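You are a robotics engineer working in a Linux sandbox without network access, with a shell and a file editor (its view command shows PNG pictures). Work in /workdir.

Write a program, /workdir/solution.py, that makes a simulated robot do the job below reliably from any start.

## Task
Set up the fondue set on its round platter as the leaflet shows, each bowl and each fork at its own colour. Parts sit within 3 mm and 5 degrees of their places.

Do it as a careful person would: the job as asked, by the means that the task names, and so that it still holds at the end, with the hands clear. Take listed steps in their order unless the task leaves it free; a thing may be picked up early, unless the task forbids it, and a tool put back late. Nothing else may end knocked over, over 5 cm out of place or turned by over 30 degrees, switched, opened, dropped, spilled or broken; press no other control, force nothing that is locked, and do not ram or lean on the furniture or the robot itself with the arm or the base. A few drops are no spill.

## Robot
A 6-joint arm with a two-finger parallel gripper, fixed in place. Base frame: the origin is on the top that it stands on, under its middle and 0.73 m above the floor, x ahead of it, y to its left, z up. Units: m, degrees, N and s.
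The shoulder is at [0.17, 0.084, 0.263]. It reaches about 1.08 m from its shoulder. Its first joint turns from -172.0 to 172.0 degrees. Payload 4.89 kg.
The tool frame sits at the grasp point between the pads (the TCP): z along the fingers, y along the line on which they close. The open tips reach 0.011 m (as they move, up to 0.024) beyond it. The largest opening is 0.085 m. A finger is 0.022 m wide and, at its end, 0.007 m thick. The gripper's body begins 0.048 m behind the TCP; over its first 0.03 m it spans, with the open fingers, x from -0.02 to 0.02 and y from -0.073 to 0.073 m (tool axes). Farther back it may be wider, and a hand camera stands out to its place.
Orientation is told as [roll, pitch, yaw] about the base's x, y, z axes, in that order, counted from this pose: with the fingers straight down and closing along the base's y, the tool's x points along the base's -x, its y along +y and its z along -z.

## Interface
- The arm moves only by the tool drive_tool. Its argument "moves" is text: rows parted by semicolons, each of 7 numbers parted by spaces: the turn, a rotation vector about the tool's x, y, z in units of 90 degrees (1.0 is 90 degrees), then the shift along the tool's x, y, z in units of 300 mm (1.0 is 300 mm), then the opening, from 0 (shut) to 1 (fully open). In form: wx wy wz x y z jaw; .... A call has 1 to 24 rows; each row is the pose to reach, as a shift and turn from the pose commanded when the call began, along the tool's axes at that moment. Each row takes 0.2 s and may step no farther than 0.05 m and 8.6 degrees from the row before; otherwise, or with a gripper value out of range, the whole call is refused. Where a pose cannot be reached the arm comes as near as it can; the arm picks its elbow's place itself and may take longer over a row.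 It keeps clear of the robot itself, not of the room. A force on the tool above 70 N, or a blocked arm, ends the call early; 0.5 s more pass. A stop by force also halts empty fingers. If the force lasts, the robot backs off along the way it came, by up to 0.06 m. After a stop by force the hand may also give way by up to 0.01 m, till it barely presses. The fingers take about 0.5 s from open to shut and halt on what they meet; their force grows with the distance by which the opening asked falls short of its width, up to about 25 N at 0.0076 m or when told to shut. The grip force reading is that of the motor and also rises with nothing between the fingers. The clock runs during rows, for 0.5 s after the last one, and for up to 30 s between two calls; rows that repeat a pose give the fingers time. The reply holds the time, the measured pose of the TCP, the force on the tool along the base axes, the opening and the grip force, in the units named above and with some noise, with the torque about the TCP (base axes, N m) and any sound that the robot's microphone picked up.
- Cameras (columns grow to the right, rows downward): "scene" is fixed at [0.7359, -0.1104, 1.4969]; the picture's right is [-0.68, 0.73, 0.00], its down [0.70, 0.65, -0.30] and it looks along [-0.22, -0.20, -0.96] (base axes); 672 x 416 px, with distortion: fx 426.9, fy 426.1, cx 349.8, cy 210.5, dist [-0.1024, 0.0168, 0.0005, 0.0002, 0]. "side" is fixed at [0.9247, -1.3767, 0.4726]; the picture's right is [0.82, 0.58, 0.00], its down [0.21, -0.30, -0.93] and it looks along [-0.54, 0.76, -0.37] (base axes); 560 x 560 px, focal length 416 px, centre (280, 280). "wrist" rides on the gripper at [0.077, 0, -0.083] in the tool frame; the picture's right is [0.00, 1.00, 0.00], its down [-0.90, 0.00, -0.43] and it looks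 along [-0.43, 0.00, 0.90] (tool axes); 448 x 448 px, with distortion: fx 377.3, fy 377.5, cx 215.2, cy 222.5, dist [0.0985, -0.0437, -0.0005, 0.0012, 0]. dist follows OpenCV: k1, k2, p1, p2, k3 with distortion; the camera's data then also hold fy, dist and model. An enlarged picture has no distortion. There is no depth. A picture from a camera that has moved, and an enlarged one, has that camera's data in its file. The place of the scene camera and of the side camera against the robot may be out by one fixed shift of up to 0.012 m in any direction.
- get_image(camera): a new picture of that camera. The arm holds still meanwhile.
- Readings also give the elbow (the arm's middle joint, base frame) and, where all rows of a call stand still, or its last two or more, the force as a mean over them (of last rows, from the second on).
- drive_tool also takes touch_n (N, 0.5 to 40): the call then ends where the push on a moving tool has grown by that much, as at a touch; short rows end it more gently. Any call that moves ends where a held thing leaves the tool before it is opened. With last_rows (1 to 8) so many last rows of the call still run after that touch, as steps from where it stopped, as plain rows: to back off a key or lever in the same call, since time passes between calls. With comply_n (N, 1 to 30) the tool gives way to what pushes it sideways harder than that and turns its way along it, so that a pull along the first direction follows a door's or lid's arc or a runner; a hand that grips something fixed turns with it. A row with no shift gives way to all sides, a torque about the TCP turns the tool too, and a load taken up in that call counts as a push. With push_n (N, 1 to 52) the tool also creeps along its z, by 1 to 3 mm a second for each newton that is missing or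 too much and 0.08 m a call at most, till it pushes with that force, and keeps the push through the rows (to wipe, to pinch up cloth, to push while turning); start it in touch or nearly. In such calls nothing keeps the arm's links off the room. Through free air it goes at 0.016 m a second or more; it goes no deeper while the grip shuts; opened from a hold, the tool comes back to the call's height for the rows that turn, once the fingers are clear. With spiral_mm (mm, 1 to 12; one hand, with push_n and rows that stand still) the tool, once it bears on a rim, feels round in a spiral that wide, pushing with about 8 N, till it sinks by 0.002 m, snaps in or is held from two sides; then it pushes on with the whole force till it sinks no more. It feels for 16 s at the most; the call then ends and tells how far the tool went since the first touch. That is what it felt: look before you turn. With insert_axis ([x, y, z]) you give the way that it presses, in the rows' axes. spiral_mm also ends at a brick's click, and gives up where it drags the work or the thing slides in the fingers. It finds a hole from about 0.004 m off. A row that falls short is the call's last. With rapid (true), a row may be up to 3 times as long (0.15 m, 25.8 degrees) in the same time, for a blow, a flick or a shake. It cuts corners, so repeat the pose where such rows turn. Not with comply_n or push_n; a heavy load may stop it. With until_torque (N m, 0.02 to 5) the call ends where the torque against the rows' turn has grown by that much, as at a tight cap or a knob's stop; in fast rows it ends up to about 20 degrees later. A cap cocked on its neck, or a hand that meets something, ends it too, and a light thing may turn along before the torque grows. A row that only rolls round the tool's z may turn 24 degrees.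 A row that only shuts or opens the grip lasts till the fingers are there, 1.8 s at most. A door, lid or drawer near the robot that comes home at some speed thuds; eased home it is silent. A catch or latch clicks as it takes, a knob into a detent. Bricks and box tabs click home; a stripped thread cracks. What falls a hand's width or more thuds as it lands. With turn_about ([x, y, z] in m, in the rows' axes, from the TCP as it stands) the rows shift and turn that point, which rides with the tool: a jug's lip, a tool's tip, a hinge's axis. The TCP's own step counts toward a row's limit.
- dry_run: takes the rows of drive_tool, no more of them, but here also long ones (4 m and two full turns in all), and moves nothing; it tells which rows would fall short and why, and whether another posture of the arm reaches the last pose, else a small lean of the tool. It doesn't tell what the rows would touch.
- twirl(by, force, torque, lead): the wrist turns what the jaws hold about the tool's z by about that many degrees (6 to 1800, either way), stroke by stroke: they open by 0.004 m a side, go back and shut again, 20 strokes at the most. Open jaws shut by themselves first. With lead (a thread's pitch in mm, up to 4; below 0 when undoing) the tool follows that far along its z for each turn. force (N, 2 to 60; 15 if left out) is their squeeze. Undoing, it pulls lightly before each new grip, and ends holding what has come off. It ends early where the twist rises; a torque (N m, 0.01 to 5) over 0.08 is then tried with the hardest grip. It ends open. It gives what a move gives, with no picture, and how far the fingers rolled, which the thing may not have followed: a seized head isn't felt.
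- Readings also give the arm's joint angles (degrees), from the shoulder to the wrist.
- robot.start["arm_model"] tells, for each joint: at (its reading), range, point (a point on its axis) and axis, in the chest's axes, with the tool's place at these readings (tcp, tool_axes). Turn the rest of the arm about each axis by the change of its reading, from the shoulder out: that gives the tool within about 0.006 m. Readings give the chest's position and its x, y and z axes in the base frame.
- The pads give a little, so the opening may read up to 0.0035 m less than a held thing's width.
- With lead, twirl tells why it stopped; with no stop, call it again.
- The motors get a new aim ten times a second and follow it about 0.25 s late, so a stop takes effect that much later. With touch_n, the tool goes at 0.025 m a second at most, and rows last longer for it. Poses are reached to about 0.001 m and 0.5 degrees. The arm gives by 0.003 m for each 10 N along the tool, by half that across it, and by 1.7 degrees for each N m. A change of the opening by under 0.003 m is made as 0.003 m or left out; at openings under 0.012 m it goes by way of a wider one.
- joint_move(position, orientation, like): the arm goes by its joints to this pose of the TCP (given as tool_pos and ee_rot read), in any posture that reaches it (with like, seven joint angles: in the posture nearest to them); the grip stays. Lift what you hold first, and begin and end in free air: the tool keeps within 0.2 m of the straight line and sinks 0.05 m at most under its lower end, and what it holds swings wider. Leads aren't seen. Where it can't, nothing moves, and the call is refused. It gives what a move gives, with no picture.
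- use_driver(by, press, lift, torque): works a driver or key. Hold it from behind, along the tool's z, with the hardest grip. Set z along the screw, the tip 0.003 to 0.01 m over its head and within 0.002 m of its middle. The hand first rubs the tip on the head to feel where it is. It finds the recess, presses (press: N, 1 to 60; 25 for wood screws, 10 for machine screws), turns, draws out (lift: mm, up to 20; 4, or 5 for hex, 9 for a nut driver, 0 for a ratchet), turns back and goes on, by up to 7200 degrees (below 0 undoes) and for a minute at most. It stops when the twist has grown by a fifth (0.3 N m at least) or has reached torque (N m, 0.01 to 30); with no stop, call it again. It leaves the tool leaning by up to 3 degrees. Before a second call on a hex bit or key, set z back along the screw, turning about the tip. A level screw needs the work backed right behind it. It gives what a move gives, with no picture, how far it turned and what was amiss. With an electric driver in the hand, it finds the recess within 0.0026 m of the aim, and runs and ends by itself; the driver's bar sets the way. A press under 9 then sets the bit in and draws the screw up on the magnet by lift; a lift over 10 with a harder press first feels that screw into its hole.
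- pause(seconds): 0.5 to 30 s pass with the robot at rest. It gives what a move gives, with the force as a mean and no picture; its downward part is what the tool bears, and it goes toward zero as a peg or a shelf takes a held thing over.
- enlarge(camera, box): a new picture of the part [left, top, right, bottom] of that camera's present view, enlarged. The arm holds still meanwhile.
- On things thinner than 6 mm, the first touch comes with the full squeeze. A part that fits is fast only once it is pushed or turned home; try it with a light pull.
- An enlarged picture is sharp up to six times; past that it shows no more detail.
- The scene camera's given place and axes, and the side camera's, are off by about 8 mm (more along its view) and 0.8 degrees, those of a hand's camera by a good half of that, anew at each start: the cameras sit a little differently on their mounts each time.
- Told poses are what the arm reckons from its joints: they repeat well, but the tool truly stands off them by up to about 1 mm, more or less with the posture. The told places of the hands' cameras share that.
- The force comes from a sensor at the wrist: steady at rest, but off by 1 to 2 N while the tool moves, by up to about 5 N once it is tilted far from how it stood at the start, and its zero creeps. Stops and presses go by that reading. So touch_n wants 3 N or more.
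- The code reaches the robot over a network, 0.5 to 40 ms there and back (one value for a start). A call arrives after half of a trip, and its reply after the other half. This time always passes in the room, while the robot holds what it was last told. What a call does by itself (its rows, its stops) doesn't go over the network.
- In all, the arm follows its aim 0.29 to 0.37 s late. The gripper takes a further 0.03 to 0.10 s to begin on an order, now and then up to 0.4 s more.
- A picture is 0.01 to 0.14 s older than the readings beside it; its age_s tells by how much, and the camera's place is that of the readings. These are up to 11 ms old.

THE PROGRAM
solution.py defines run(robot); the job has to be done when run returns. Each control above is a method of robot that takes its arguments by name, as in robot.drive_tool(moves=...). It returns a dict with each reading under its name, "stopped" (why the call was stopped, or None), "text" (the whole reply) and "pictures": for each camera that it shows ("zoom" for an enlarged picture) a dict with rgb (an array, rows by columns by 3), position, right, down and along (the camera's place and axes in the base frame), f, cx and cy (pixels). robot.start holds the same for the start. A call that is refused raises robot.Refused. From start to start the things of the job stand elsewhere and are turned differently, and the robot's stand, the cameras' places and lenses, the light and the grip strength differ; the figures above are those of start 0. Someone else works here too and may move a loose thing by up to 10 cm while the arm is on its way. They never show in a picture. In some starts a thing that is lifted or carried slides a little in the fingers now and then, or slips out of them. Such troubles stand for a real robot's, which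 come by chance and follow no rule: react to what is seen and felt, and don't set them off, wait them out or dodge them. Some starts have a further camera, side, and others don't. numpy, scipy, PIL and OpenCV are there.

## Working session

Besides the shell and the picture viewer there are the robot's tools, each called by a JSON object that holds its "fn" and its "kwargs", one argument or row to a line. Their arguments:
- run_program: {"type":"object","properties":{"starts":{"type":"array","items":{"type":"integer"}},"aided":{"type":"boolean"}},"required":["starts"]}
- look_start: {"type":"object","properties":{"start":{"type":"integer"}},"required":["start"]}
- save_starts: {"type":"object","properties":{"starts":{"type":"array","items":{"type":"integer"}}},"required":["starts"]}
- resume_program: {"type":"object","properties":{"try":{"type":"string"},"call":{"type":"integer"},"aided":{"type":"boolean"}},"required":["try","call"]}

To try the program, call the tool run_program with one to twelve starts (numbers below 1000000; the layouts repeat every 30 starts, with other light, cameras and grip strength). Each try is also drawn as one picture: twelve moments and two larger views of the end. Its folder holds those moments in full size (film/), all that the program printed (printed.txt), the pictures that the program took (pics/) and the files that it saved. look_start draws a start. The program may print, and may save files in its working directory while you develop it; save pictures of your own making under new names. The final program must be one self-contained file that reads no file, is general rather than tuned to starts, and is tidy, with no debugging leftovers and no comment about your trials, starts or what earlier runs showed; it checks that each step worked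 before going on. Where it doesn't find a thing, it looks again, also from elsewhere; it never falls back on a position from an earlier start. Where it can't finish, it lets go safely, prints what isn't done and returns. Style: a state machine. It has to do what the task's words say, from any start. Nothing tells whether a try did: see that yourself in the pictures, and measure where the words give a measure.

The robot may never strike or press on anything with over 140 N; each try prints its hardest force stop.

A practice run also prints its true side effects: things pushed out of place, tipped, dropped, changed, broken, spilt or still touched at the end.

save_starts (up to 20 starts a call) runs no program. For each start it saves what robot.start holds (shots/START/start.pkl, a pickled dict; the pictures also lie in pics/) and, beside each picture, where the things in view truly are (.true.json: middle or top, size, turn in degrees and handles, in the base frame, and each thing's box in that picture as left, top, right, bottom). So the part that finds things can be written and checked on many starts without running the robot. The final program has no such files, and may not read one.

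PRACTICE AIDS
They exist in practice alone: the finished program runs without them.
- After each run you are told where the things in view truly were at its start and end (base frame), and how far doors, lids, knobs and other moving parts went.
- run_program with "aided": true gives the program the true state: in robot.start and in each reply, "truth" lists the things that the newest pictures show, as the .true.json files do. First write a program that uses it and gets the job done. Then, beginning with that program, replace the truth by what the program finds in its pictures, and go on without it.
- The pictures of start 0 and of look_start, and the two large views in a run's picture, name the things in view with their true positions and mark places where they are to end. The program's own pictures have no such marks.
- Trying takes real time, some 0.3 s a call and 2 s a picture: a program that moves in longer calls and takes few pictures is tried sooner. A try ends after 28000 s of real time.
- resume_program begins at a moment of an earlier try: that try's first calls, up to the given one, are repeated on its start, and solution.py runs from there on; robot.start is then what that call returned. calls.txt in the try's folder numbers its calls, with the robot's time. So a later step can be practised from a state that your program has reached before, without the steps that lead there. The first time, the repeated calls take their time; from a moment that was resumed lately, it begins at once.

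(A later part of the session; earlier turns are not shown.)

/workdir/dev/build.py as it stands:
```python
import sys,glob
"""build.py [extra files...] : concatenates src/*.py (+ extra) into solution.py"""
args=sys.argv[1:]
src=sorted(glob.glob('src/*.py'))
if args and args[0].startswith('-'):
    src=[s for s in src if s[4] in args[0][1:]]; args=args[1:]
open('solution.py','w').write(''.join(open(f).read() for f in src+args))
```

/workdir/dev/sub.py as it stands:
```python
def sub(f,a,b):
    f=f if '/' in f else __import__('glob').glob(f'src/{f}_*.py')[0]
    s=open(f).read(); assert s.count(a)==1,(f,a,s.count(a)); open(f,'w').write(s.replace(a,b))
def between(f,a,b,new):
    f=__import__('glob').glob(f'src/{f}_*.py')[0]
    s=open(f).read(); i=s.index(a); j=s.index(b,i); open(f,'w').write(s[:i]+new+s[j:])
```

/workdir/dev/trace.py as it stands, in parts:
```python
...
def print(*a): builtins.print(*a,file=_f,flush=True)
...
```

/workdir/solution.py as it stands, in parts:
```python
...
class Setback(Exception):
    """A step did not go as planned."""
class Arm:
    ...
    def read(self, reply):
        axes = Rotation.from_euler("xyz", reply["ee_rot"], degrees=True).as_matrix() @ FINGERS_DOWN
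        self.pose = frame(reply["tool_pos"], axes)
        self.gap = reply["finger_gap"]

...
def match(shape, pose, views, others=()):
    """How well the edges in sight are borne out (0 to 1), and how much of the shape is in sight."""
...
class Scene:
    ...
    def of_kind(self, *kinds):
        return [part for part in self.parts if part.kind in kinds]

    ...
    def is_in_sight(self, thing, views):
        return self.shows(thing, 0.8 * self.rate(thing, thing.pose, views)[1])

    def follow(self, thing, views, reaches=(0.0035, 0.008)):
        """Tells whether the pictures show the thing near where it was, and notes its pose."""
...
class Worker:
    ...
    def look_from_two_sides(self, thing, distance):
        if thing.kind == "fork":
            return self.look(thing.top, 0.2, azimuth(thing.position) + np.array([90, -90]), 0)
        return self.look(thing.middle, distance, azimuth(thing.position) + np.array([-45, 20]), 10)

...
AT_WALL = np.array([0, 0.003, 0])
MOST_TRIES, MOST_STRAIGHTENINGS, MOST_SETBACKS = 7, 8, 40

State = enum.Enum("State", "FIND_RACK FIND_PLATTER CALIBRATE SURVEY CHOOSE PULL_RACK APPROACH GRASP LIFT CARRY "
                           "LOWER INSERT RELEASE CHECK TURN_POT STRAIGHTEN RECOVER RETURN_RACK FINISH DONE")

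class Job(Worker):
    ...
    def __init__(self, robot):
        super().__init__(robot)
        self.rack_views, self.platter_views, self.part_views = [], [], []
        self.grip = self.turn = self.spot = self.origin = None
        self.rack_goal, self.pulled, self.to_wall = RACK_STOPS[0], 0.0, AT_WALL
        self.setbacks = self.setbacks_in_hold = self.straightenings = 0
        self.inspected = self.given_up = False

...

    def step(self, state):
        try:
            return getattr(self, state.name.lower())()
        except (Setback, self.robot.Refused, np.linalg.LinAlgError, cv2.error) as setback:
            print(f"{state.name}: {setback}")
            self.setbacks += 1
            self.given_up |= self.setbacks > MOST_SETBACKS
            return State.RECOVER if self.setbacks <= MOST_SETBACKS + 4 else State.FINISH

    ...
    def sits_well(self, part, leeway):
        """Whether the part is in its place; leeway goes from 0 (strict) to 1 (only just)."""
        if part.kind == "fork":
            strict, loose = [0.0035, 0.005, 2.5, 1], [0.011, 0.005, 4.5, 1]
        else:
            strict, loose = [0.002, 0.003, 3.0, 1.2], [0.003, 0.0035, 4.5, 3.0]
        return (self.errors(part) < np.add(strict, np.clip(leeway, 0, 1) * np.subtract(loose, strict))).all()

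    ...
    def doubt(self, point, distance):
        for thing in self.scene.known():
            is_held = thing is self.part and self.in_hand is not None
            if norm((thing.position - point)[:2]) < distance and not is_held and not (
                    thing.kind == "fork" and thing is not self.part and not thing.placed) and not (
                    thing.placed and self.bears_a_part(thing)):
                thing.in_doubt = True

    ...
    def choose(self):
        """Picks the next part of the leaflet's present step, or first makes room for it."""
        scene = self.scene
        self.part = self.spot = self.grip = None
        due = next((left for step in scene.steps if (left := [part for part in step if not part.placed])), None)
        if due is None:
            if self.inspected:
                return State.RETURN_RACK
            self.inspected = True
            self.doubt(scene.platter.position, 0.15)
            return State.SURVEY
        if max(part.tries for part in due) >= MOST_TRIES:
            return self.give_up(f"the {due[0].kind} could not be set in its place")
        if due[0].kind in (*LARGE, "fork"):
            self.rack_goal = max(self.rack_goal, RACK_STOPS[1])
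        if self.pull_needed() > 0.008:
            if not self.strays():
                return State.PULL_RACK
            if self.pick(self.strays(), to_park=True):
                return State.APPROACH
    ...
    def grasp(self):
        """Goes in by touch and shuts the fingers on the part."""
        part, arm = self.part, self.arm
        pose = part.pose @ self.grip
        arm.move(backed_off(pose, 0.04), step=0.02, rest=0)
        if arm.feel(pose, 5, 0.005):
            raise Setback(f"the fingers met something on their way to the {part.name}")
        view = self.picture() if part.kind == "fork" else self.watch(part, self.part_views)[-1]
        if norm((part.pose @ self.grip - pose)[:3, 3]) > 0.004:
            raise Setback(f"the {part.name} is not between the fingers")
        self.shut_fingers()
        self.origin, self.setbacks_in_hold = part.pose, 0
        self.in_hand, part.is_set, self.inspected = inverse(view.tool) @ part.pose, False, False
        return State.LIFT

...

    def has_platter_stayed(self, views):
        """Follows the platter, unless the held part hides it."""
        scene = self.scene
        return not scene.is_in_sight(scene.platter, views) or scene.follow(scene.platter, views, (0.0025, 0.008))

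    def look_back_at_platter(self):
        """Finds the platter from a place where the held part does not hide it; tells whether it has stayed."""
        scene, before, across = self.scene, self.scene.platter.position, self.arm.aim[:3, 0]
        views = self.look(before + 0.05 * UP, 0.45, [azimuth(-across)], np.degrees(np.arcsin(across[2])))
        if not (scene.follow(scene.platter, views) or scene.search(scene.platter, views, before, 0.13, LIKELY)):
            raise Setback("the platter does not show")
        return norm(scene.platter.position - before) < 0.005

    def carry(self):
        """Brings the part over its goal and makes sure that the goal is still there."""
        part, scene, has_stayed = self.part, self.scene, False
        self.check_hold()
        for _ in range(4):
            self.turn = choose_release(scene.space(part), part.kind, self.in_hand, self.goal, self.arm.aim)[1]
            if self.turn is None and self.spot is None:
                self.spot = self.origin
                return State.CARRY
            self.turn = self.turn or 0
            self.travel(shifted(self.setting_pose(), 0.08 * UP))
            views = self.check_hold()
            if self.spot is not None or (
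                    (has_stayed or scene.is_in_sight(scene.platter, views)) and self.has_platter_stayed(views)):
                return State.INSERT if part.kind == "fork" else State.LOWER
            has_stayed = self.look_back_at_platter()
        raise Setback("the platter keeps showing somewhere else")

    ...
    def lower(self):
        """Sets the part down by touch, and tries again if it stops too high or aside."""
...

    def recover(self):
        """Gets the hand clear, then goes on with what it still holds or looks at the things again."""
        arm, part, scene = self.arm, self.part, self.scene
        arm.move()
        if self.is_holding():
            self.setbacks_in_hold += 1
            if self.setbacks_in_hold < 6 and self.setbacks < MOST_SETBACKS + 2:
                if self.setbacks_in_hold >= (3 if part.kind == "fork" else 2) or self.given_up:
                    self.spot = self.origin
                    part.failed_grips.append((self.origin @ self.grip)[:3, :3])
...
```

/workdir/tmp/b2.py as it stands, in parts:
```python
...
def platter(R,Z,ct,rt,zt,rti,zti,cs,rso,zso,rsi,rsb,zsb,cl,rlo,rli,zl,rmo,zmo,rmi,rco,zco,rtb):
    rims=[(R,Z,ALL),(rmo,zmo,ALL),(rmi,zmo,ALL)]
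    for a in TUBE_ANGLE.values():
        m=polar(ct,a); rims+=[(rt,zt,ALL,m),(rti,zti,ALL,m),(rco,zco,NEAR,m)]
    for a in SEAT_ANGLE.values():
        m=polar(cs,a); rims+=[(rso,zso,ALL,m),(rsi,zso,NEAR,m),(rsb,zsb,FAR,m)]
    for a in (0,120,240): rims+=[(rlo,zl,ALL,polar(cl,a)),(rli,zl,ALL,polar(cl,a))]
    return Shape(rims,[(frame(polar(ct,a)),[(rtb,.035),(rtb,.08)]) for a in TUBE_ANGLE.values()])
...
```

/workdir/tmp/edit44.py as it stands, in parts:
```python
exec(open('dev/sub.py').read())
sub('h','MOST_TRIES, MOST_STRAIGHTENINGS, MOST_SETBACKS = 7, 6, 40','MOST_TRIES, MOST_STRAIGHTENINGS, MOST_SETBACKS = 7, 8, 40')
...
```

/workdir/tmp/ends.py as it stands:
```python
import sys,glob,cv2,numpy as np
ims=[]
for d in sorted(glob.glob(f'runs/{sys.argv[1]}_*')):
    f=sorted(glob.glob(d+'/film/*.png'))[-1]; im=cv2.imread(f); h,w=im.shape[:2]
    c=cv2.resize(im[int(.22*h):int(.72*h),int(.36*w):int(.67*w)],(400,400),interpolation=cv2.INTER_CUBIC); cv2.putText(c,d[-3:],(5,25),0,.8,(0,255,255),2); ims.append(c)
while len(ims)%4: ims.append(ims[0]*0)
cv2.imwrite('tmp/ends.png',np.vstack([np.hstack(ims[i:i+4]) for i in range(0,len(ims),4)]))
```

View /workdir/tmp/a.png

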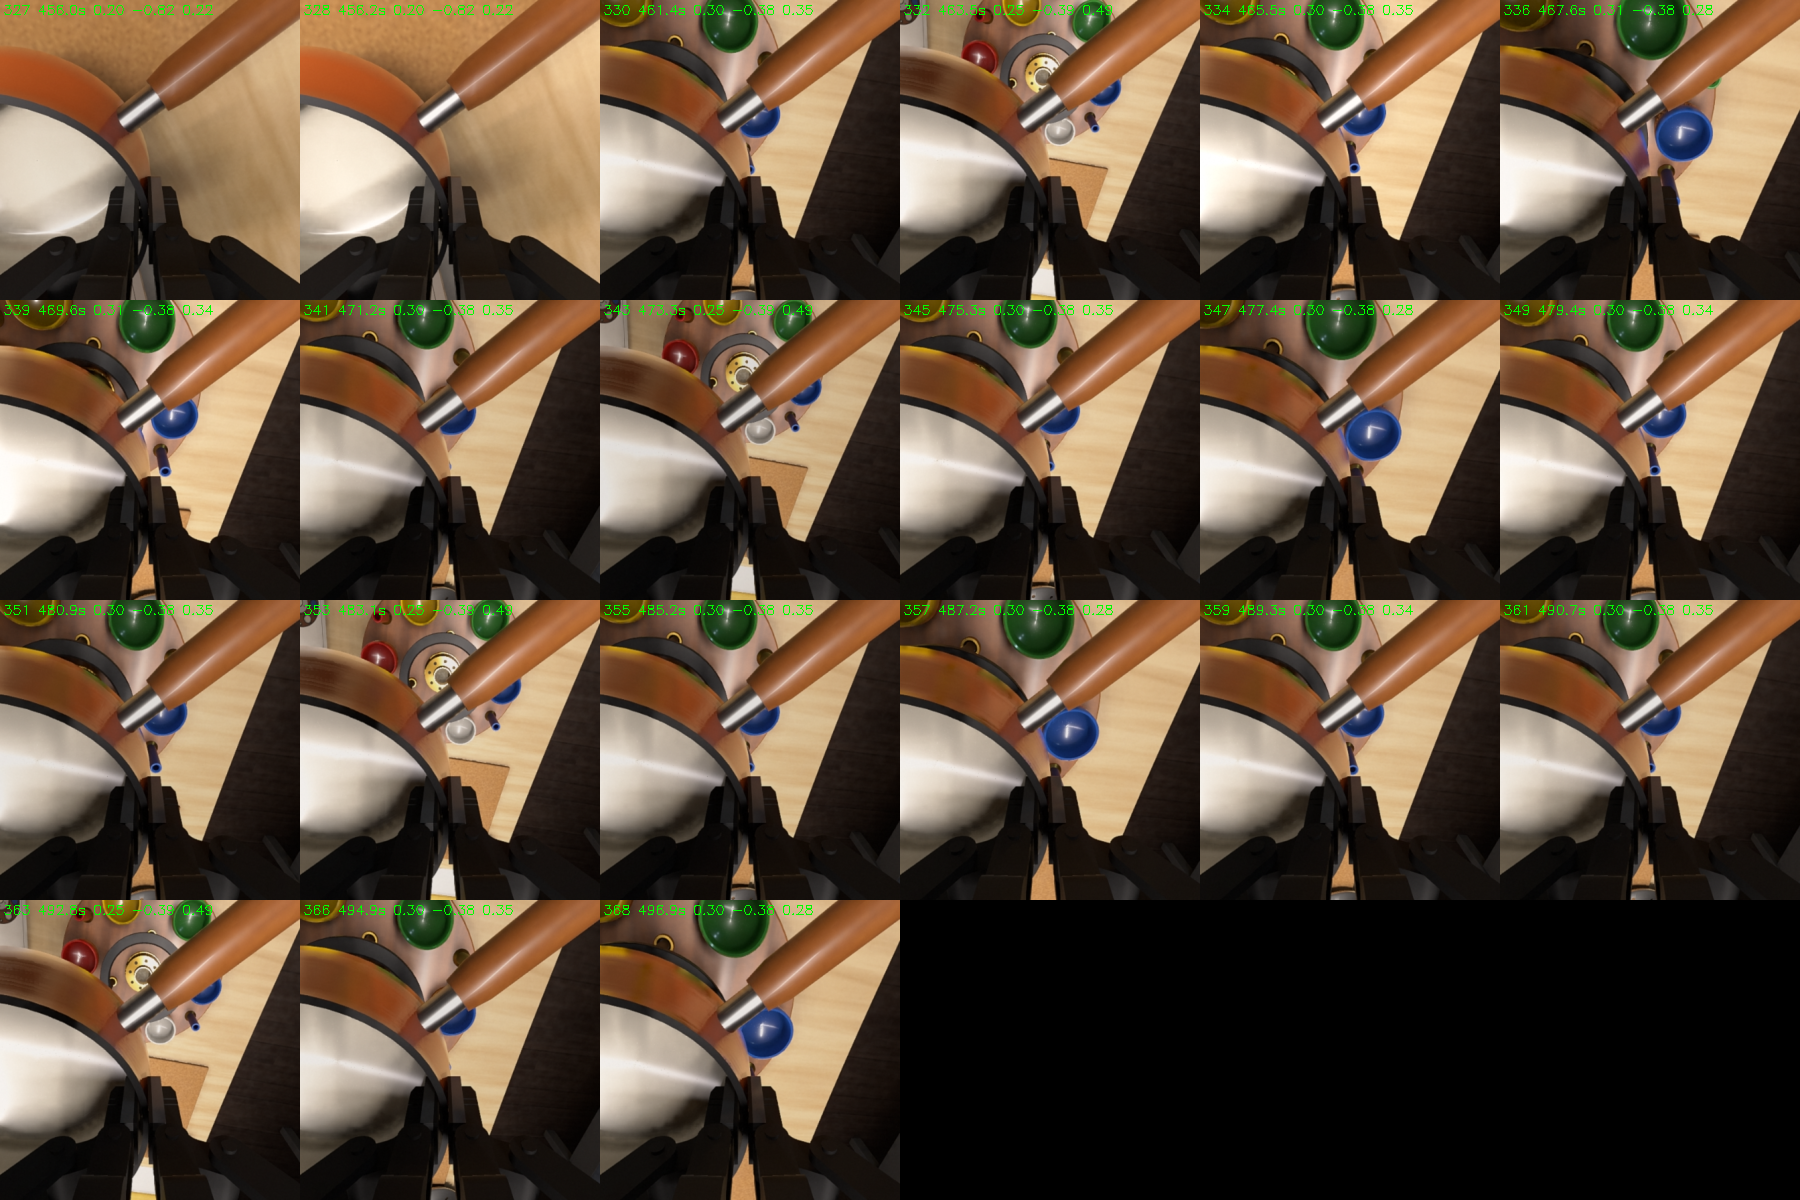

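```bash
cd /workdir && cat > tmp/edit45.py <<'EOF'
exec(open('dev/sub.py').read())
sub('h','MOST_TRIES, MOST_STRAIGHTENINGS, MOST_SETBACKS = 7, 8, 40','MOST_TRIES, MOST_STRAIGHTENINGS, MOST_SETBACKS, MOST_STEPS = 7, 8, 40, 1200')
sub('h','''"LOWER INSERT RELEASE CHECK TURN_POT STRAIGHTEN RECOVER RETURN_RACK FINISH DONE")''','''"LOWER INSERT RELEASE CHECK TURN_POT STRAIGHTEN INSPECT RECOVER RETURN_RACK FINISH DONE")''')
sub('h','''        self.setbacks = self.setbacks_in_hold = self.straightenings = 0
''','''        self.steps = self.setbacks = self.setbacks_in_hold = self.platter_misses = self.straightenings = 0
''')
sub('h','''    def step(self, state):
        try:
''','''    def step(self, state):
        self.steps += 1
        try:
            if self.steps == MOST_STEPS:
                self.setbacks = max(self.setbacks, MOST_SETBACKS)
                raise Setback("the job goes round in circles")
''')
sub('h','''        if due is None:
            if self.inspected:
                return State.RETURN_RACK
            self.inspected = True
            self.doubt(scene.platter.position, 0.15)
            return State.SURVEY
''','''        if due is None:
            return State.RETURN_RACK if self.inspected else State.INSPECT
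''')
sub('h','''        self.origin, self.setbacks_in_hold = part.pose, 0
''','''        self.origin, self.setbacks_in_hold, self.platter_misses = part.pose, 0, 0
''')
between('h','    def has_platter_stayed(self, views):','    def look_back_at_platter(self):','''    def shows_platter(self, views):
        """Whether the pictures tell of the platter: not if the held part hides it or has kept spoiling its match."""
        return self.platter_misses < 3 and self.scene.is_in_sight(self.scene.platter, views)

    def has_platter_stayed(self, views):
        """Follows the platter, if the pictures tell of it."""
        is_missed = self.shows_platter(views) and not self.scene.follow(self.scene.platter, views, (0.0025, 0.008))
        self.platter_misses += is_missed
        return not is_missed

''')
sub('h','''            if self.spot is not None or (
                    (has_stayed or scene.is_in_sight(scene.platter, views)) and self.has_platter_stayed(views)):
''','''            if self.spot is not None or ((has_stayed or self.shows_platter(views)) and self.has_platter_stayed(views)):
''')
sub('h','''    def recover(self):
''','''    def inspect(self):
        """Looks closely at each fork again, since setting one may jolt another, and has all the rest surveyed."""
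        scene, self.inspected = self.scene, True
        self.doubt(scene.platter.position, 0.15)
        for fork in scene.of_kind("fork"):
            views = self.look_from_two_sides(fork, 0.3)
            if scene.follow(scene.platter, views) and scene.follow(fork, views):
                fork.is_set = self.sits_well(fork, 0.1 + (fork.tries - 1) / 8)
        return State.SURVEY

    def recover(self):
''')
EOF
python3 tmp/edit45.py && python3 dev/build.py && awk 'length>120' solution.py | wc -l; diff tmp/solution_044.py solution.py | grep -c .; python3 -m pyflakes solution.py 2>&1 | head -5; sed -n '/def carry/,/def line_up/p' solution.py
```

```text
0
60
python3.13: No module named pyflakes
    def carry(self):
        """Brings the part over its goal and makes sure that the goal is still there."""
        part, scene, has_stayed = self.part, self.scene, False
        self.check_hold()
        for _ in range(4):
            self.turn = choose_release(scene.space(part), part.kind, self.in_hand, self.goal, self.arm.aim)[1]
            if self.turn is None and self.spot is None:
                self.spot = self.origin
                return State.CARRY
            self.turn = self.turn or 0
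            self.travel(shifted(self.setting_pose(), 0.08 * UP))
            views = self.check_hold()
            if self.spot is not None or ((has_stayed or self.shows_platter(views)) and self.has_platter_stayed(views)):
                return State.INSERT if part.kind == "fork" else State.LOWER
            has_stayed = self.look_back_at_platter()
        raise Setback("the platter keeps showing somewhere else")

    def line_up(self, height):
```

```bash
cd /workdir && cp solution.py tmp/solution_045.py && rm -rf tmp/src_045 && cp -r src tmp/src_045; python3 -c "
exec(open('solution.py').read()); print([s.name for s in State if s.name!='DONE' and not hasattr(Job,s.name.lower())])"
```

```text
[]
```

{"fn": "run_program", "kwargs": {
  "starts": [222,224,227,229,234,235,236,237,238,239,240,241]
}}

```text
start 222: the program ran to its end; ended at 1779 s after 990 calls; force stops 0; side effects: none; picture: runs/045_start222/film.png
truly, at the start (base frame, m): fondue platter middle [0.268, -0.473, 0.041], turned 88.0 degrees; spirit burner middle [0.475, -0.194, 0.015], turned 97.0 degrees; burner top middle [0.307, -0.264, 0.02], turned 90.0 degrees; iron pot stand middle [0.44, -0.739, 0.049], turned -102.0 degrees; fondue pot middle [0.166, -0.782, 0.05], turned -87.0 degrees; splash ring middle [0.433, -0.92, 0.022], turned -16.0 degrees; red sauce bowl middle [0.307, -0.112, 0.026], turned 90.0 degrees; red fondue fork middle [0.2, -0.17, 0.123], turned 90.0 degrees; yellow sauce bowl middle [0.395, -0.188, 0.026], turned 90.0 degrees; yellow fondue fork middle [0.2, -0.05, 0.123], turned 90.0 degrees; green sauce bowl middle [0.262, -0.037, 0.026], turned -1.0 degrees; green fondue fork middle [0.2, -0.25, 0.123], turned 90.0 degrees; blue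 sauce bowl middle [0.433, -0.037, 0.026], turned 171.0 degrees; blue fondue fork middle [0.2, -0.09, 0.123], turned 90.0 degrees; white sauce bowl middle [0.395, -0.112, 0.026], turned 90.0 degrees; white fondue fork middle [0.2, -0.13, 0.123], turned 90.0 degrees
truly, at the end (base frame, m): fondue platter middle [0.268, -0.473, 0.041], turned 88.0 degrees; spirit burner middle [0.268, -0.474, 0.037], turned 64.0 degrees; burner top middle [0.268, -0.473, 0.057], turned 88.0 degrees; iron pot stand middle [0.268, -0.473, 0.066], turned -152.0 degrees; fondue pot middle [0.293, -0.433, 0.145], turned 58.0 degrees; splash ring middle [0.269, -0.473, 0.195], turned -91.0 degrees; red sauce bowl middle [0.16, -0.47, 0.04], turned 13.0 degrees; red fondue fork middle [0.163, -0.407, 0.137], turned 88.0 degrees; yellow sauce bowl middle [0.217, -0.378, 0.04], turned 14.0 degrees; yellow fondue fork middle [0.273, -0.347, 0.137], turned 88.0 degrees; green sauce bowl middle [0.325, -0.381, 0.04], turned -17.0 degrees; green fondue fork middle [0.381, -0.413, 0.137], turned 88.0 degrees; blue sauce bowl middle [0.375, -0.476, 0.04], turned -145.0 degrees; blue fondue fork middle [0.377, -0.539, 0.137], turned 88.0 degrees; white sauce bowl middle [0.319, -0.568, 0.04], turned 134.0 degrees; white fondue fork middle [0.266, -0.599, 0.137], turned 89.0 degrees
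GRASP: the pot is not between the fingers
APPROACH: the pot keeps showing somewhere else
GRASP: the pot is not between the fingers
GRASP: the pot is not between the fingers
The fondue set is set up.

start 224: the program ran to its end; ended at 1170 s after 688 calls; force stops 0; side effects: none; picture: runs/045_start224/film.png
truly, at the start (base frame, m): fondue platter middle [0.31, -0.49, 0.041], turned 89.0 degrees; spirit burner middle [0.468, -0.254, 0.023], turned 38.0 degrees; burner top middle [0.335, -0.265, 0.02], turned -171.0 degrees; iron pot stand middle [0.423, -0.734, 0.052], turned 90.0 degrees; fondue pot middle [0.208, -0.878, 0.051], turned 115.0 degrees; splash ring middle [0.461, -0.919, 0.022], turned -86.0 degrees; red sauce bowl middle [0.343, -0.101, 0.026], turned -29.0 degrees; red fondue fork middle [0.247, -0.17, 0.123], turned 90.0 degrees; yellow sauce bowl middle [0.536, -0.16, 0.018], turned 97.0 degrees; yellow fondue fork middle [0.247, -0.05, 0.123], turned 90.0 degrees; green sauce bowl middle [0.34, -0.017, 0.026], turned -85.0 degrees; green fondue fork middle [0.247, -0.25, 0.123], turned 90.0 degrees; blue sauce bowl middle [0.443, -0.035, 0.026], turned 90.0 degrees; blue fondue fork middle [0.247, -0.09, 0.123], turned 90.0 degrees; white sauce bowl middle [0.443, -0.111, 0.026], turned 90.0 degrees; white fondue fork middle [0.247, -0.13, 0.123], turned 90.0 degrees
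truly, at the end (base frame, m): fondue platter middle [0.31, -0.49, 0.041], turned 89.0 degrees; spirit burner middle [0.311, -0.49, 0.037], turned 37.0 degrees; burner top middle [0.31, -0.49, 0.057], turned 179.0 degrees; iron pot stand middle [0.311, -0.49, 0.066], turned 89.0 degrees; fondue pot middle [0.335, -0.448, 0.145], turned 60.0 degrees; splash ring middle [0.31, -0.489, 0.195], turned -91.0 degrees; red sauce bowl middle [0.203, -0.488, 0.04], turned -105.0 degrees; red fondue fork middle [0.205, -0.425, 0.137], turned 90.0 degrees; yellow sauce bowl middle [0.258, -0.395, 0.04], turned 62.0 degrees; yellow fondue fork middle [0.315, -0.364, 0.137], turned 85.0 degrees; green sauce bowl middle [0.366, -0.396, 0.04], turned -146.0 degrees; green fondue fork middle [0.423, -0.429, 0.137], turned 89.0 degrees; blue sauce bowl middle [0.418, -0.492, 0.04], turned 89.0 degrees; blue fondue fork middle [0.42, -0.554, 0.137], turned 90.0 degrees; white sauce bowl middle [0.363, -0.584, 0.04], turned 119.0 degrees; white fondue fork middle [0.306, -0.616, 0.137], turned 90.0 degrees
The fondue set is set up.

start 227: the program ran to its end; ended at 1415 s after 801 calls; force stops 0; side effects: none; picture: runs/045_start227/film.png
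truly, at the start (base frame, m): fondue platter middle [0.31, -0.435, 0.041], turned 93.0 degrees; spirit burner middle [0.522, -0.171, 0.015], turned -12.0 degrees; burner top middle [0.355, -0.213, 0.02], turned 90.0 degrees; iron pot stand middle [0.43, -0.681, 0.052], turned 90.0 degrees; fondue pot middle [0.14, -0.74, 0.042], turned -174.0 degrees; splash ring middle [0.457, -0.878, 0.022], turned 131.0 degrees; red sauce bowl middle [0.355, -0.061, 0.026], turned 90.0 degrees; red fondue fork middle [0.247, -0.12, 0.123], turned 90.0 degrees; yellow sauce bowl middle [0.443, -0.137, 0.026], turned 90.0 degrees; yellow fondue fork middle [0.247, 0.0, 0.123], turned 90.0 degrees; green sauce bowl middle [0.393, 0.036, 0.026], turned 134.0 degrees; green fondue fork middle [0.247, -0.2, 0.123], turned 90.0 degrees; blue sauce bowl middle [0.517, 0.027, 0.018], turned -132.0 degrees; blue fondue fork middle [0.247, -0.04, 0.123], turned 90.0 degrees; white sauce bowl middle [0.443, -0.061, 0.026], turned 90.0 degrees; white fondue fork middle [0.247, -0.08, 0.123], turned 90.0 degrees
truly, at the end (base frame, m): fondue platter middle [0.31, -0.435, 0.041], turned 93.0 degrees; spirit burner middle [0.311, -0.435, 0.037], turned -9.0 degrees; burner top middle [0.311, -0.435, 0.057], turned 93.0 degrees; iron pot stand middle [0.31, -0.434, 0.066], turned 92.0 degrees; fondue pot middle [0.332, -0.393, 0.145], turned 62.0 degrees; splash ring middle [0.31, -0.435, 0.195], turned 92.0 degrees; red sauce bowl middle [0.203, -0.44, 0.04], turned 48.0 degrees; red fondue fork middle [0.197, -0.377, 0.137], turned 101.0 degrees; yellow sauce bowl middle [0.253, -0.344, 0.04], turned 93.0 degrees; yellow fondue fork middle [0.306, -0.309, 0.137], turned 94.0 degrees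; green sauce bowl middle [0.36, -0.339, 0.04], turned 137.0 degrees; green fondue fork middle [0.419, -0.367, 0.137], turned 92.0 degrees; blue sauce bowl middle [0.418, -0.429, 0.04], turned -129.0 degrees; blue fondue fork middle [0.425, -0.492, 0.137], turned 94.0 degrees; white sauce bowl middle [0.369, -0.525, 0.04], turned 94.0 degrees; white fondue fork middle [0.319, -0.56, 0.137], turned 94.0 degrees
The fondue set is set up.

start 229: the program ran to its end; ended at 1278 s after 753 calls; force stops 0; side effects: none; picture: runs/045_start229/film.png
truly, at the start (base frame, m): fondue platter middle [0.298, -0.476, 0.041], turned 91.0 degrees; spirit burner middle [0.536, -0.161, 0.015], turned -85.0 degrees; burner top middle [0.355, -0.263, 0.02], turned 90.0 degrees; iron pot stand middle [0.43, -0.74, 0.052], turned 95.0 degrees; fondue pot middle [0.262, -0.812, 0.051], turned 97.0 degrees; splash ring middle [0.504, -0.926, 0.021], turned 51.0 degrees; red sauce bowl middle [0.355, -0.111, 0.026], turned 90.0 degrees; red fondue fork middle [0.247, -0.17, 0.123], turned 90.0 degrees; yellow sauce bowl middle [0.443, -0.187, 0.026], turned 90.0 degrees; yellow fondue fork middle [0.247, -0.05, 0.123], turned 90.0 degrees; green sauce bowl middle [0.355, -0.035, 0.026], turned 90.0 degrees; green fondue fork middle [0.247, -0.25, 0.123], turned 90.0 degrees; blue sauce bowl middle [0.493, -0.022, 0.024], turned 108.0 degrees; blue fondue fork middle [0.247, -0.09, 0.123], turned 90.0 degrees; white sauce bowl middle [0.443, -0.111, 0.026], turned 90.0 degrees; white fondue fork middle [0.247, -0.13, 0.123], turned 90.0 degrees
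truly, at the end (base frame, m): fondue platter middle [0.298, -0.476, 0.041], turned 91.0 degrees; spirit burner middle [0.299, -0.476, 0.037], turned -83.0 degrees; burner top middle [0.299, -0.476, 0.057], turned 91.0 degrees; iron pot stand middle [0.298, -0.476, 0.066], turned 91.0 degrees; fondue pot middle [0.321, -0.435, 0.145], turned 62.0 degrees; splash ring middle [0.298, -0.476, 0.195], turned 152.0 degrees; red sauce bowl middle [0.191, -0.479, 0.04], turned 32.0 degrees; red fondue fork middle [0.19, -0.416, 0.137], turned 91.0 degrees; yellow sauce bowl middle [0.242, -0.385, 0.04], turned 31.0 degrees; yellow fondue fork middle [0.298, -0.35, 0.137], turned 92.0 degrees; green sauce bowl middle [0.35, -0.382, 0.04], turned 16.0 degrees; green fondue fork middle [0.408, -0.41, 0.137], turned 92.0 degrees; blue sauce bowl middle [0.406, -0.473, 0.04], turned 110.0 degrees; blue fondue fork middle [0.411, -0.536, 0.137], turned 82.0 degrees; white sauce bowl middle [0.355, -0.568, 0.04], turned 121.0 degrees; white fondue fork middle [0.3, -0.602, 0.137], turned 95.0 degrees
The fondue set is set up.

start 234: the program ran to its end; ended at 1288 s after 761 calls; force stops 0; side effects: none; picture: runs/045_start234/film.png
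truly, at the start (base frame, m): fondue platter middle [0.254, -0.473, 0.041], turned 89.0 degrees; spirit burner middle [0.407, -0.266, 0.023], turned 14.0 degrees; burner top middle [0.307, -0.264, 0.02], turned 90.0 degrees; iron pot stand middle [0.383, -0.759, 0.052], turned 89.0 degrees; fondue pot middle [0.122, -0.829, 0.05], turned 180.0 degrees; splash ring middle [0.379, -0.92, 0.022], turned 89.0 degrees; red sauce bowl middle [0.307, -0.112, 0.026], turned 90.0 degrees; red fondue fork middle [0.2, -0.17, 0.123], turned 90.0 degrees; yellow sauce bowl middle [0.395, -0.188, 0.026], turned 90.0 degrees; yellow fondue fork middle [0.2, -0.05, 0.123], turned 90.0 degrees; green sauce bowl middle [0.261, -0.021, 0.026], turned -31.0 degrees; green fondue fork middle [0.2, -0.25, 0.123], turned 90.0 degrees; blue sauce bowl middle [0.395, -0.036, 0.026], turned 90.0 degrees; blue fondue fork middle [0.2, -0.09, 0.123], turned 90.0 degrees; white sauce bowl middle [0.478, -0.139, 0.018], turned -15.0 degrees; white fondue fork middle [0.2, -0.13, 0.123], turned 90.0 degrees
truly, at the end (base frame, m): fondue platter middle [0.254, -0.473, 0.041], turned 89.0 degrees; spirit burner middle [0.254, -0.474, 0.037], turned 13.0 degrees; burner top middle [0.254, -0.474, 0.057], turned 88.0 degrees; iron pot stand middle [0.254, -0.473, 0.066], turned 88.0 degrees; fondue pot middle [0.279, -0.433, 0.145], turned 58.0 degrees; splash ring middle [0.254, -0.474, 0.195], turned 89.0 degrees; red sauce bowl middle [0.146, -0.471, 0.04], turned 29.0 degrees; red fondue fork middle [0.149, -0.407, 0.137], turned 90.0 degrees; yellow sauce bowl middle [0.202, -0.379, 0.04], turned 14.0 degrees; yellow fondue fork middle [0.259, -0.347, 0.137], turned 89.0 degrees;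 green sauce bowl middle [0.31, -0.381, 0.04], turned -47.0 degrees; green fondue fork middle [0.367, -0.413, 0.137], turned 88.0 degrees; blue sauce bowl middle [0.362, -0.476, 0.04], turned 59.0 degrees; blue fondue fork middle [0.36, -0.539, 0.137], turned 88.0 degrees; white sauce bowl middle [0.306, -0.568, 0.04], turned -16.0 degrees; white fondue fork middle [0.25, -0.599, 0.137], turned 90.0 degrees
GRASP: the burner is not where it was seen
APPROACH: the white bowl is not where it was seen
The fondue set is set up.

start 235: the program ran to its end; ended at 1234 s after 724 calls; force stops 0; side effects: none; picture: runs/045_start235/film.png
truly, at the start (base frame, m): fondue platter middle [0.299, -0.478, 0.041], turned 89.0 degrees; spirit burner middle [0.443, -0.263, 0.023], turned 90.0 degrees; burner top middle [0.355, -0.263, 0.02], turned 90.0 degrees; iron pot stand middle [0.431, -0.741, 0.052], turned 92.0 degrees; fondue pot middle [0.215, -0.874, 0.052], turned -3.0 degrees; splash ring middle [0.438, -0.901, 0.022], turned 92.0 degrees; red sauce bowl middle [0.355, -0.111, 0.026], turned 90.0 degrees; red fondue fork middle [0.247, -0.17, 0.123], turned 90.0 degrees; yellow sauce bowl middle [0.443, -0.187, 0.026], turned 90.0 degrees; yellow fondue fork middle [0.247, -0.05, 0.123], turned 90.0 degrees; green sauce bowl middle [0.348, -0.03, 0.026], turned -97.0 degrees; green fondue fork middle [0.247, -0.25, 0.123], turned 90.0 degrees; blue sauce bowl middle [0.467, -0.031, 0.026], turned 77.0 degrees; blue fondue fork middle [0.247, -0.09, 0.123], turned 90.0 degrees; white sauce bowl middle [0.443, -0.111, 0.026], turned 90.0 degrees; white fondue fork middle [0.247, -0.13, 0.123], turned 90.0 degrees
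truly, at the end (base frame, m): fondue platter middle [0.299, -0.478, 0.041], turned 89.0 degrees; spirit burner middle [0.299, -0.478, 0.037], turned 103.0 degrees; burner top middle [0.3, -0.478, 0.057], turned 89.0 degrees; iron pot stand middle [0.299, -0.478, 0.066], turned 89.0 degrees; fondue pot middle [0.325, -0.438, 0.145], turned 58.0 degrees; splash ring middle [0.3, -0.478, 0.195], turned 89.0 degrees; red sauce bowl middle [0.192, -0.476, 0.04], turned 28.0 degrees; red fondue fork middle [0.194, -0.413, 0.137], turned 87.0 degrees; yellow sauce bowl middle [0.247, -0.384, 0.04], turned 13.0 degrees; yellow fondue fork middle [0.304, -0.352, 0.137], turned 90.0 degrees; green sauce bowl middle [0.355, -0.385, 0.04], turned -99.0 degrees; green fondue fork middle [0.412, -0.416, 0.137], turned 86.0 degrees; blue sauce bowl middle [0.408, -0.48, 0.04], turned 76.0 degrees; blue fondue fork middle [0.41, -0.542, 0.137], turned 89.0 degrees; white sauce bowl middle [0.352, -0.572, 0.04], turned 148.0 degrees; white fondue fork middle [0.3, -0.604, 0.137], turned 88.0 degrees
The fondue set is set up.

start 236: the program ran to its end; ended at 1652 s after 971 calls; force stops 0; side effects: none; picture: runs/045_start236/film.png
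truly, at the start (base frame, m): fondue platter middle [0.292, -0.476, 0.041], turned 88.0 degrees; spirit burner middle [0.527, -0.136, 0.015], turned 59.0 degrees; burner top middle [0.534, -0.249, 0.012], turned -64.0 degrees; iron pot stand middle [0.424, -0.721, 0.052], turned 90.0 degrees; fondue pot middle [0.183, -0.86, 0.051], turned -167.0 degrees; splash ring middle [0.454, -0.906, 0.022], turned 71.0 degrees; red sauce bowl middle [0.355, -0.111, 0.026], turned 90.0 degrees; red fondue fork middle [0.247, -0.17, 0.123], turned 90.0 degrees; yellow sauce bowl middle [0.436, -0.233, 0.026], turned -65.0 degrees; yellow fondue fork middle [0.247, -0.05, 0.123], turned 90.0 degrees; green sauce bowl middle [0.355, -0.035, 0.026], turned 90.0 degrees; green fondue fork middle [0.247, -0.25, 0.123], turned 90.0 degrees; blue sauce bowl middle [0.52, -0.014, 0.018], turned -7.0 degrees; blue fondue fork middle [0.247, -0.09, 0.123], turned 90.0 degrees; white sauce bowl middle [0.443, -0.111, 0.026], turned 90.0 degrees; white fondue fork middle [0.247, -0.13, 0.123], turned 90.0 degrees
truly, at the end (base frame, m): fondue platter middle [0.292, -0.476, 0.041], turned 88.0 degrees; spirit burner middle [0.292, -0.477, 0.037], turned 62.0 degrees; burner top middle [0.292, -0.477, 0.057], turned -47.0 degrees; iron pot stand middle [0.292, -0.477, 0.066], turned 88.0 degrees; fondue pot middle [0.318, -0.436, 0.145], turned 58.0 degrees; splash ring middle [0.292, -0.476, 0.195], turned 28.0 degrees; red sauce bowl middle [0.185, -0.472, 0.04], turned 43.0 degrees; red fondue fork middle [0.187, -0.409, 0.137], turned 86.0 degrees; yellow sauce bowl middle [0.242, -0.381, 0.04], turned -142.0 degrees; yellow fondue fork middle [0.294, -0.35, 0.137], turned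 89.0 degrees; green sauce bowl middle [0.35, -0.385, 0.04], turned 13.0 degrees; green fondue fork middle [0.405, -0.418, 0.137], turned 88.0 degrees; blue sauce bowl middle [0.401, -0.48, 0.04], turned -37.0 degrees; blue fondue fork middle [0.4, -0.543, 0.137], turned 88.0 degrees; white sauce bowl middle [0.343, -0.572, 0.04], turned 133.0 degrees; white fondue fork middle [0.29, -0.602, 0.137], turned 88.0 degrees
GRASP: the fingers met something on their way to the burner
STRAIGHTEN: there is no free way
The fondue set is set up.

start 237: the program ran to its end; ended at 1675 s after 933 calls; force stops 0; side effects: none; picture: runs/045_start237/film.png
truly, at the start (base frame, m): fondue platter middle [0.296, -0.435, 0.041], turned 90.0 degrees; spirit burner middle [0.443, -0.213, 0.023], turned 90.0 degrees; burner top middle [0.355, -0.213, 0.02], turned 90.0 degrees; iron pot stand middle [0.435, -0.709, 0.052], turned 85.0 degrees; fondue pot middle [0.202, -0.774, 0.052], turned -16.0 degrees; splash ring middle [0.442, -0.869, 0.022], turned 100.0 degrees; red sauce bowl middle [0.355, -0.061, 0.026], turned 90.0 degrees; red fondue fork middle [0.247, -0.12, 0.123], turned 90.0 degrees; yellow sauce bowl middle [0.546, -0.197, 0.018], turned 150.0 degrees; yellow fondue fork middle [0.247, 0.0, 0.123], turned 90.0 degrees; green sauce bowl middle [0.355, 0.015, 0.026], turned 90.0 degrees; green fondue fork middle [0.247, -0.2, 0.123], turned 90.0 degrees; blue sauce bowl middle [0.443, 0.015, 0.026], turned 90.0 degrees; blue fondue fork middle [0.247, -0.04, 0.123], turned 90.0 degrees; white sauce bowl middle [0.527, -0.052, 0.018], turned 37.0 degrees; white fondue fork middle [0.247, -0.08, 0.123], turned 90.0 degrees
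truly, at the end (base frame, m): fondue platter middle [0.296, -0.436, 0.041], turned 90.0 degrees; spirit burner middle [0.296, -0.436, 0.037], turned 90.0 degrees; burner top middle [0.296, -0.436, 0.057], turned 90.0 degrees; iron pot stand middle [0.296, -0.436, 0.066], turned 90.0 degrees; fondue pot middle [0.319, -0.395, 0.145], turned 60.0 degrees; splash ring middle [0.295, -0.436, 0.195], turned 90.0 degrees; red sauce bowl middle [0.189, -0.435, 0.04], turned 30.0 degrees; red fondue fork middle [0.188, -0.372, 0.137], turned 99.0 degrees; yellow sauce bowl middle [0.243, -0.342, 0.04], turned 180.0 degrees; yellow fondue fork middle [0.294, -0.31, 0.137], turned 90.0 degrees; green sauce bowl middle [0.35, -0.343, 0.04], turned 15.0 degrees; green fondue fork middle [0.406, -0.373, 0.137], turned 88.0 degrees; blue sauce bowl middle [0.404, -0.436, 0.04], turned 60.0 degrees; blue fondue fork middle [0.406, -0.499, 0.137], turned 90.0 degrees; white sauce bowl middle [0.349, -0.529, 0.04], turned 39.0 degrees; white fondue fork middle [0.297, -0.562, 0.137], turned 89.0 degrees
APPROACH: the white bowl is not where it was seen
The fondue set is set up.

start 238: the program ran to its end; ended at 2034 s after 1128 calls; force stops 0; side effects: none; picture: runs/045_start238/film.png
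truly, at the start (base frame, m): fondue platter middle [0.294, -0.481, 0.041], turned 92.0 degrees; spirit burner middle [0.443, -0.263, 0.023], turned 90.0 degrees; burner top middle [0.355, -0.263, 0.02], turned 90.0 degrees; iron pot stand middle [0.422, -0.734, 0.052], turned 92.0 degrees; fondue pot middle [0.265, -0.8, 0.051], turned 92.0 degrees; splash ring middle [0.488, -0.911, 0.022], turned -177.0 degrees; red sauce bowl middle [0.355, -0.111, 0.026], turned 90.0 degrees; red fondue fork middle [0.247, -0.17, 0.123], turned 90.0 degrees; yellow sauce bowl middle [0.443, -0.187, 0.026], turned 90.0 degrees; yellow fondue fork middle [0.247, -0.05, 0.123], turned 90.0 degrees; green sauce bowl middle [0.329, -0.021, 0.026], turned -63.0 degrees; green fondue fork middle [0.247, -0.25, 0.123], turned 90.0 degrees; blue sauce bowl middle [0.44, -0.009, 0.026], turned -177.0 degrees; blue fondue fork middle [0.247, -0.09, 0.123], turned 90.0 degrees; white sauce bowl middle [0.509, -0.091, 0.018], turned 86.0 degrees; white fondue fork middle [0.247, -0.13, 0.123], turned 90.0 degrees
truly, at the end (base frame, m): fondue platter middle [0.294, -0.481, 0.041], turned 92.0 degrees; spirit burner middle [0.294, -0.481, 0.037], turned 93.0 degrees; burner top middle [0.294, -0.482, 0.057], turned 93.0 degrees; iron pot stand middle [0.294, -0.481, 0.066], turned 92.0 degrees; fondue pot middle [0.316, -0.438, 0.145], turned 63.0 degrees; splash ring middle [0.294, -0.481, 0.195], turned -88.0 degrees; red sauce bowl middle [0.187, -0.486, 0.04], turned 33.0 degrees; red fondue fork middle [0.185, -0.423, 0.137], turned 92.0 degrees; yellow sauce bowl middle [0.235, -0.39, 0.04], turned 18.0 degrees; yellow fondue fork middle [0.291, -0.355, 0.137], turned 93.0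 degrees; green sauce bowl middle [0.344, -0.386, 0.04], turned -105.0 degrees; green fondue fork middle [0.401, -0.413, 0.137], turned 91.0 degrees; blue sauce bowl middle [0.402, -0.477, 0.04], turned 166.0 degrees; blue fondue fork middle [0.407, -0.539, 0.137], turned 95.0 degrees; white sauce bowl middle [0.352, -0.572, 0.04], turned 57.0 degrees; white fondue fork middle [0.302, -0.607, 0.137], turned 92.0 degrees
CARRY: stopped in row 5: the held thing left the tool; the commanded pose is now the measured one
The fondue set is set up.

start 239: the program ran to its end; ended at 1549 s after 877 calls; force stops 0; side effects: none; picture: runs/045_start239/film.png
truly, at the start (base frame, m): fondue platter middle [0.288, -0.479, 0.041], turned 90.0 degrees; spirit burner middle [0.443, -0.263, 0.023], turned 90.0 degrees; burner top middle [0.355, -0.263, 0.02], turned 90.0 degrees; iron pot stand middle [0.45, -0.726, 0.052], turned 165.0 degrees; fondue pot middle [0.225, -0.862, 0.051], turned 84.0 degrees; splash ring middle [0.439, -0.933, 0.022], turned -21.0 degrees; red sauce bowl middle [0.355, -0.111, 0.026], turned 90.0 degrees; red fondue fork middle [0.247, -0.17, 0.123], turned 90.0 degrees; yellow sauce bowl middle [0.443, -0.187, 0.026], turned 90.0 degrees; yellow fondue fork middle [0.247, -0.05, 0.123], turned 90.0 degrees; green sauce bowl middle [0.366, -0.018, 0.026], turned 179.0 degrees; green fondue fork middle [0.247, -0.25, 0.123], turned 90.0 degrees; blue sauce bowl middle [0.513, -0.015, 0.018], turned 172.0 degrees; blue fondue fork middle [0.247, -0.09, 0.123], turned 90.0 degrees; white sauce bowl middle [0.533, -0.13, 0.018], turned 105.0 degrees; white fondue fork middle [0.247, -0.13, 0.123], turned 90.0 degrees
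truly, at the end (base frame, m): fondue platter middle [0.288, -0.48, 0.041], turned 90.0 degrees; spirit burner middle [0.288, -0.48, 0.037], turned 120.0 degrees; burner top middle [0.288, -0.479, 0.057], turned 90.0 degrees; iron pot stand middle [0.289, -0.48, 0.066], turned -150.0 degrees; fondue pot middle [0.313, -0.439, 0.145], turned 59.0 degrees; splash ring middle [0.288, -0.48, 0.195], turned -30.0 degrees; red sauce bowl middle [0.18, -0.479, 0.04], turned 30.0 degrees; red fondue fork middle [0.181, -0.417, 0.137], turned 90.0 degrees; yellow sauce bowl middle [0.234, -0.386, 0.04], turned 15.0 degrees; yellow fondue fork middle [0.29, -0.354, 0.137], turned 90.0 degrees; green sauce bowl middle [0.343, -0.386, 0.04], turned 164.0 degrees; green fondue fork middle [0.398, -0.417, 0.137], turned 90.0 degrees; blue sauce bowl middle [0.396, -0.479, 0.04], turned 172.0 degrees; blue fondue fork middle [0.399, -0.542, 0.137], turned 90.0 degrees; white sauce bowl middle [0.342, -0.572, 0.04], turned 107.0 degrees; white fondue fork middle [0.29, -0.606, 0.137], turned 90.0 degrees
APPROACH: the white bowl is not where it was seen
The fondue set is set up.

start 240: the program ran to its end; ended at 1649 s after 910 calls; force stops 0; side effects: none; picture: runs/045_start240/film.png
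truly, at the start (base frame, m): fondue platter middle [0.288, -0.479, 0.041], turned 90.0 degrees; spirit burner middle [0.443, -0.263, 0.023], turned 90.0 degrees; burner top middle [0.355, -0.263, 0.02], turned 90.0 degrees; iron pot stand middle [0.417, -0.749, 0.052], turned 99.0 degrees; fondue pot middle [0.181, -0.881, 0.049], turned -97.0 degrees; splash ring middle [0.468, -0.934, 0.022], turned -90.0 degrees; red sauce bowl middle [0.355, -0.111, 0.026], turned 90.0 degrees; red fondue fork middle [0.247, -0.17, 0.123], turned 90.0 degrees; yellow sauce bowl middle [0.518, -0.206, 0.018], turned -88.0 degrees; yellow fondue fork middle [0.247, -0.05, 0.123], turned 90.0 degrees; green sauce bowl middle [0.355, -0.035, 0.026], turned 90.0 degrees; green fondue fork middle [0.247, -0.25, 0.123], turned 90.0 degrees; blue sauce bowl middle [0.518, -0.02, 0.018], turned -174.0 degrees; blue fondue fork middle [0.247, -0.09, 0.123], turned 90.0 degrees; white sauce bowl middle [0.443, -0.111, 0.026], turned 90.0 degrees; white fondue fork middle [0.247, -0.13, 0.123], turned 90.0 degrees
truly, at the end (base frame, m): fondue platter middle [0.288, -0.48, 0.041], turned 90.0 degrees; spirit burner middle [0.288, -0.48, 0.037], turned 75.0 degrees; burner top middle [0.288, -0.48, 0.057], turned 90.0 degrees; iron pot stand middle [0.288, -0.48, 0.066], turned 90.0 degrees; fondue pot middle [0.312, -0.438, 0.145], turned 61.0 degrees; splash ring middle [0.289, -0.479, 0.195], turned 150.0 degrees; red sauce bowl middle [0.18, -0.48, 0.04], turned 30.0 degrees; red fondue fork middle [0.18, -0.417, 0.137], turned 90.0 degrees; yellow sauce bowl middle [0.233, -0.386, 0.04], turned -102.0 degrees; yellow fondue fork middle [0.289, -0.354, 0.137], turned 89.0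 degrees; green sauce bowl middle [0.342, -0.386, 0.04], turned 15.0 degrees; green fondue fork middle [0.399, -0.416, 0.137], turned 90.0 degrees; blue sauce bowl middle [0.396, -0.479, 0.04], turned -174.0 degrees; blue fondue fork middle [0.399, -0.543, 0.137], turned 89.0 degrees; white sauce bowl middle [0.342, -0.572, 0.04], turned 120.0 degrees; white fondue fork middle [0.29, -0.606, 0.137], turned 90.0 degrees
The fondue set is set up.

start 241: the program ran to its end; ended at 1219 s after 708 calls; force stops 0; side effects: none; picture: runs/045_start241/film.png
truly, at the start (base frame, m): fondue platter middle [0.266, -0.47, 0.041], turned 90.0 degrees; spirit burner middle [0.385, -0.264, 0.023], turned 89.0 degrees; burner top middle [0.298, -0.263, 0.02], turned 89.0 degrees; iron pot stand middle [0.457, -0.727, 0.049], turned -102.0 degrees; fondue pot middle [0.111, -0.835, 0.05], turned 166.0 degrees; splash ring middle [0.369, -0.926, 0.022], turned 71.0 degrees; red sauce bowl middle [0.3, -0.111, 0.026], turned 89.0 degrees; red fondue fork middle [0.192, -0.167, 0.123], turned 89.0 degrees; yellow sauce bowl middle [0.387, -0.188, 0.026], turned 89.0 degrees; yellow fondue fork middle [0.194, -0.047, 0.123], turned 89.0 degrees; green sauce bowl middle [0.267, -0.017, 0.026], turned -152.0 degrees; green fondue fork middle [0.19, -0.247, 0.123], turned 89.0 degrees; blue sauce bowl middle [0.417, -0.02, 0.026], turned -137.0 degrees; blue fondue fork middle [0.193, -0.087, 0.123], turned 89.0 degrees; white sauce bowl middle [0.388, -0.112, 0.026], turned 89.0 degrees; white fondue fork middle [0.192, -0.127, 0.123], turned 89.0 degrees
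truly, at the end (base frame, m): fondue platter middle [0.266, -0.47, 0.041], turned 90.0 degrees; spirit burner middle [0.267, -0.47, 0.037], turned 119.0 degrees; burner top middle [0.267, -0.469, 0.057], turned 90.0 degrees; iron pot stand middle [0.267, -0.47, 0.066], turned -150.0 degrees; fondue pot middle [0.29, -0.428, 0.145], turned 60.0 degrees; splash ring middle [0.266, -0.47, 0.195], turned 90.0 degrees; red sauce bowl middle [0.159, -0.471, 0.04], turned 14.0 degrees; red fondue fork middle [0.159, -0.408, 0.137], turned 90.0 degrees; yellow sauce bowl middle [0.212, -0.377, 0.04], turned 15.0 degrees; yellow fondue fork middle [0.264, -0.343, 0.137], turned 88.0 degrees; green sauce bowl middle [0.32, -0.376, 0.04], turned 178.0 degrees; green fondue fork middle [0.377, -0.406, 0.137], turned 90.0 degrees; blue sauce bowl middle [0.374, -0.469, 0.04], turned -137.0 degrees; blue fondue fork middle [0.378, -0.532, 0.137], turned 91.0 degrees; white sauce bowl middle [0.321, -0.563, 0.04], turned 90.0 degrees; white fondue fork middle [0.27, -0.596, 0.137], turned 92.0 degrees
The fondue set is set up.
```

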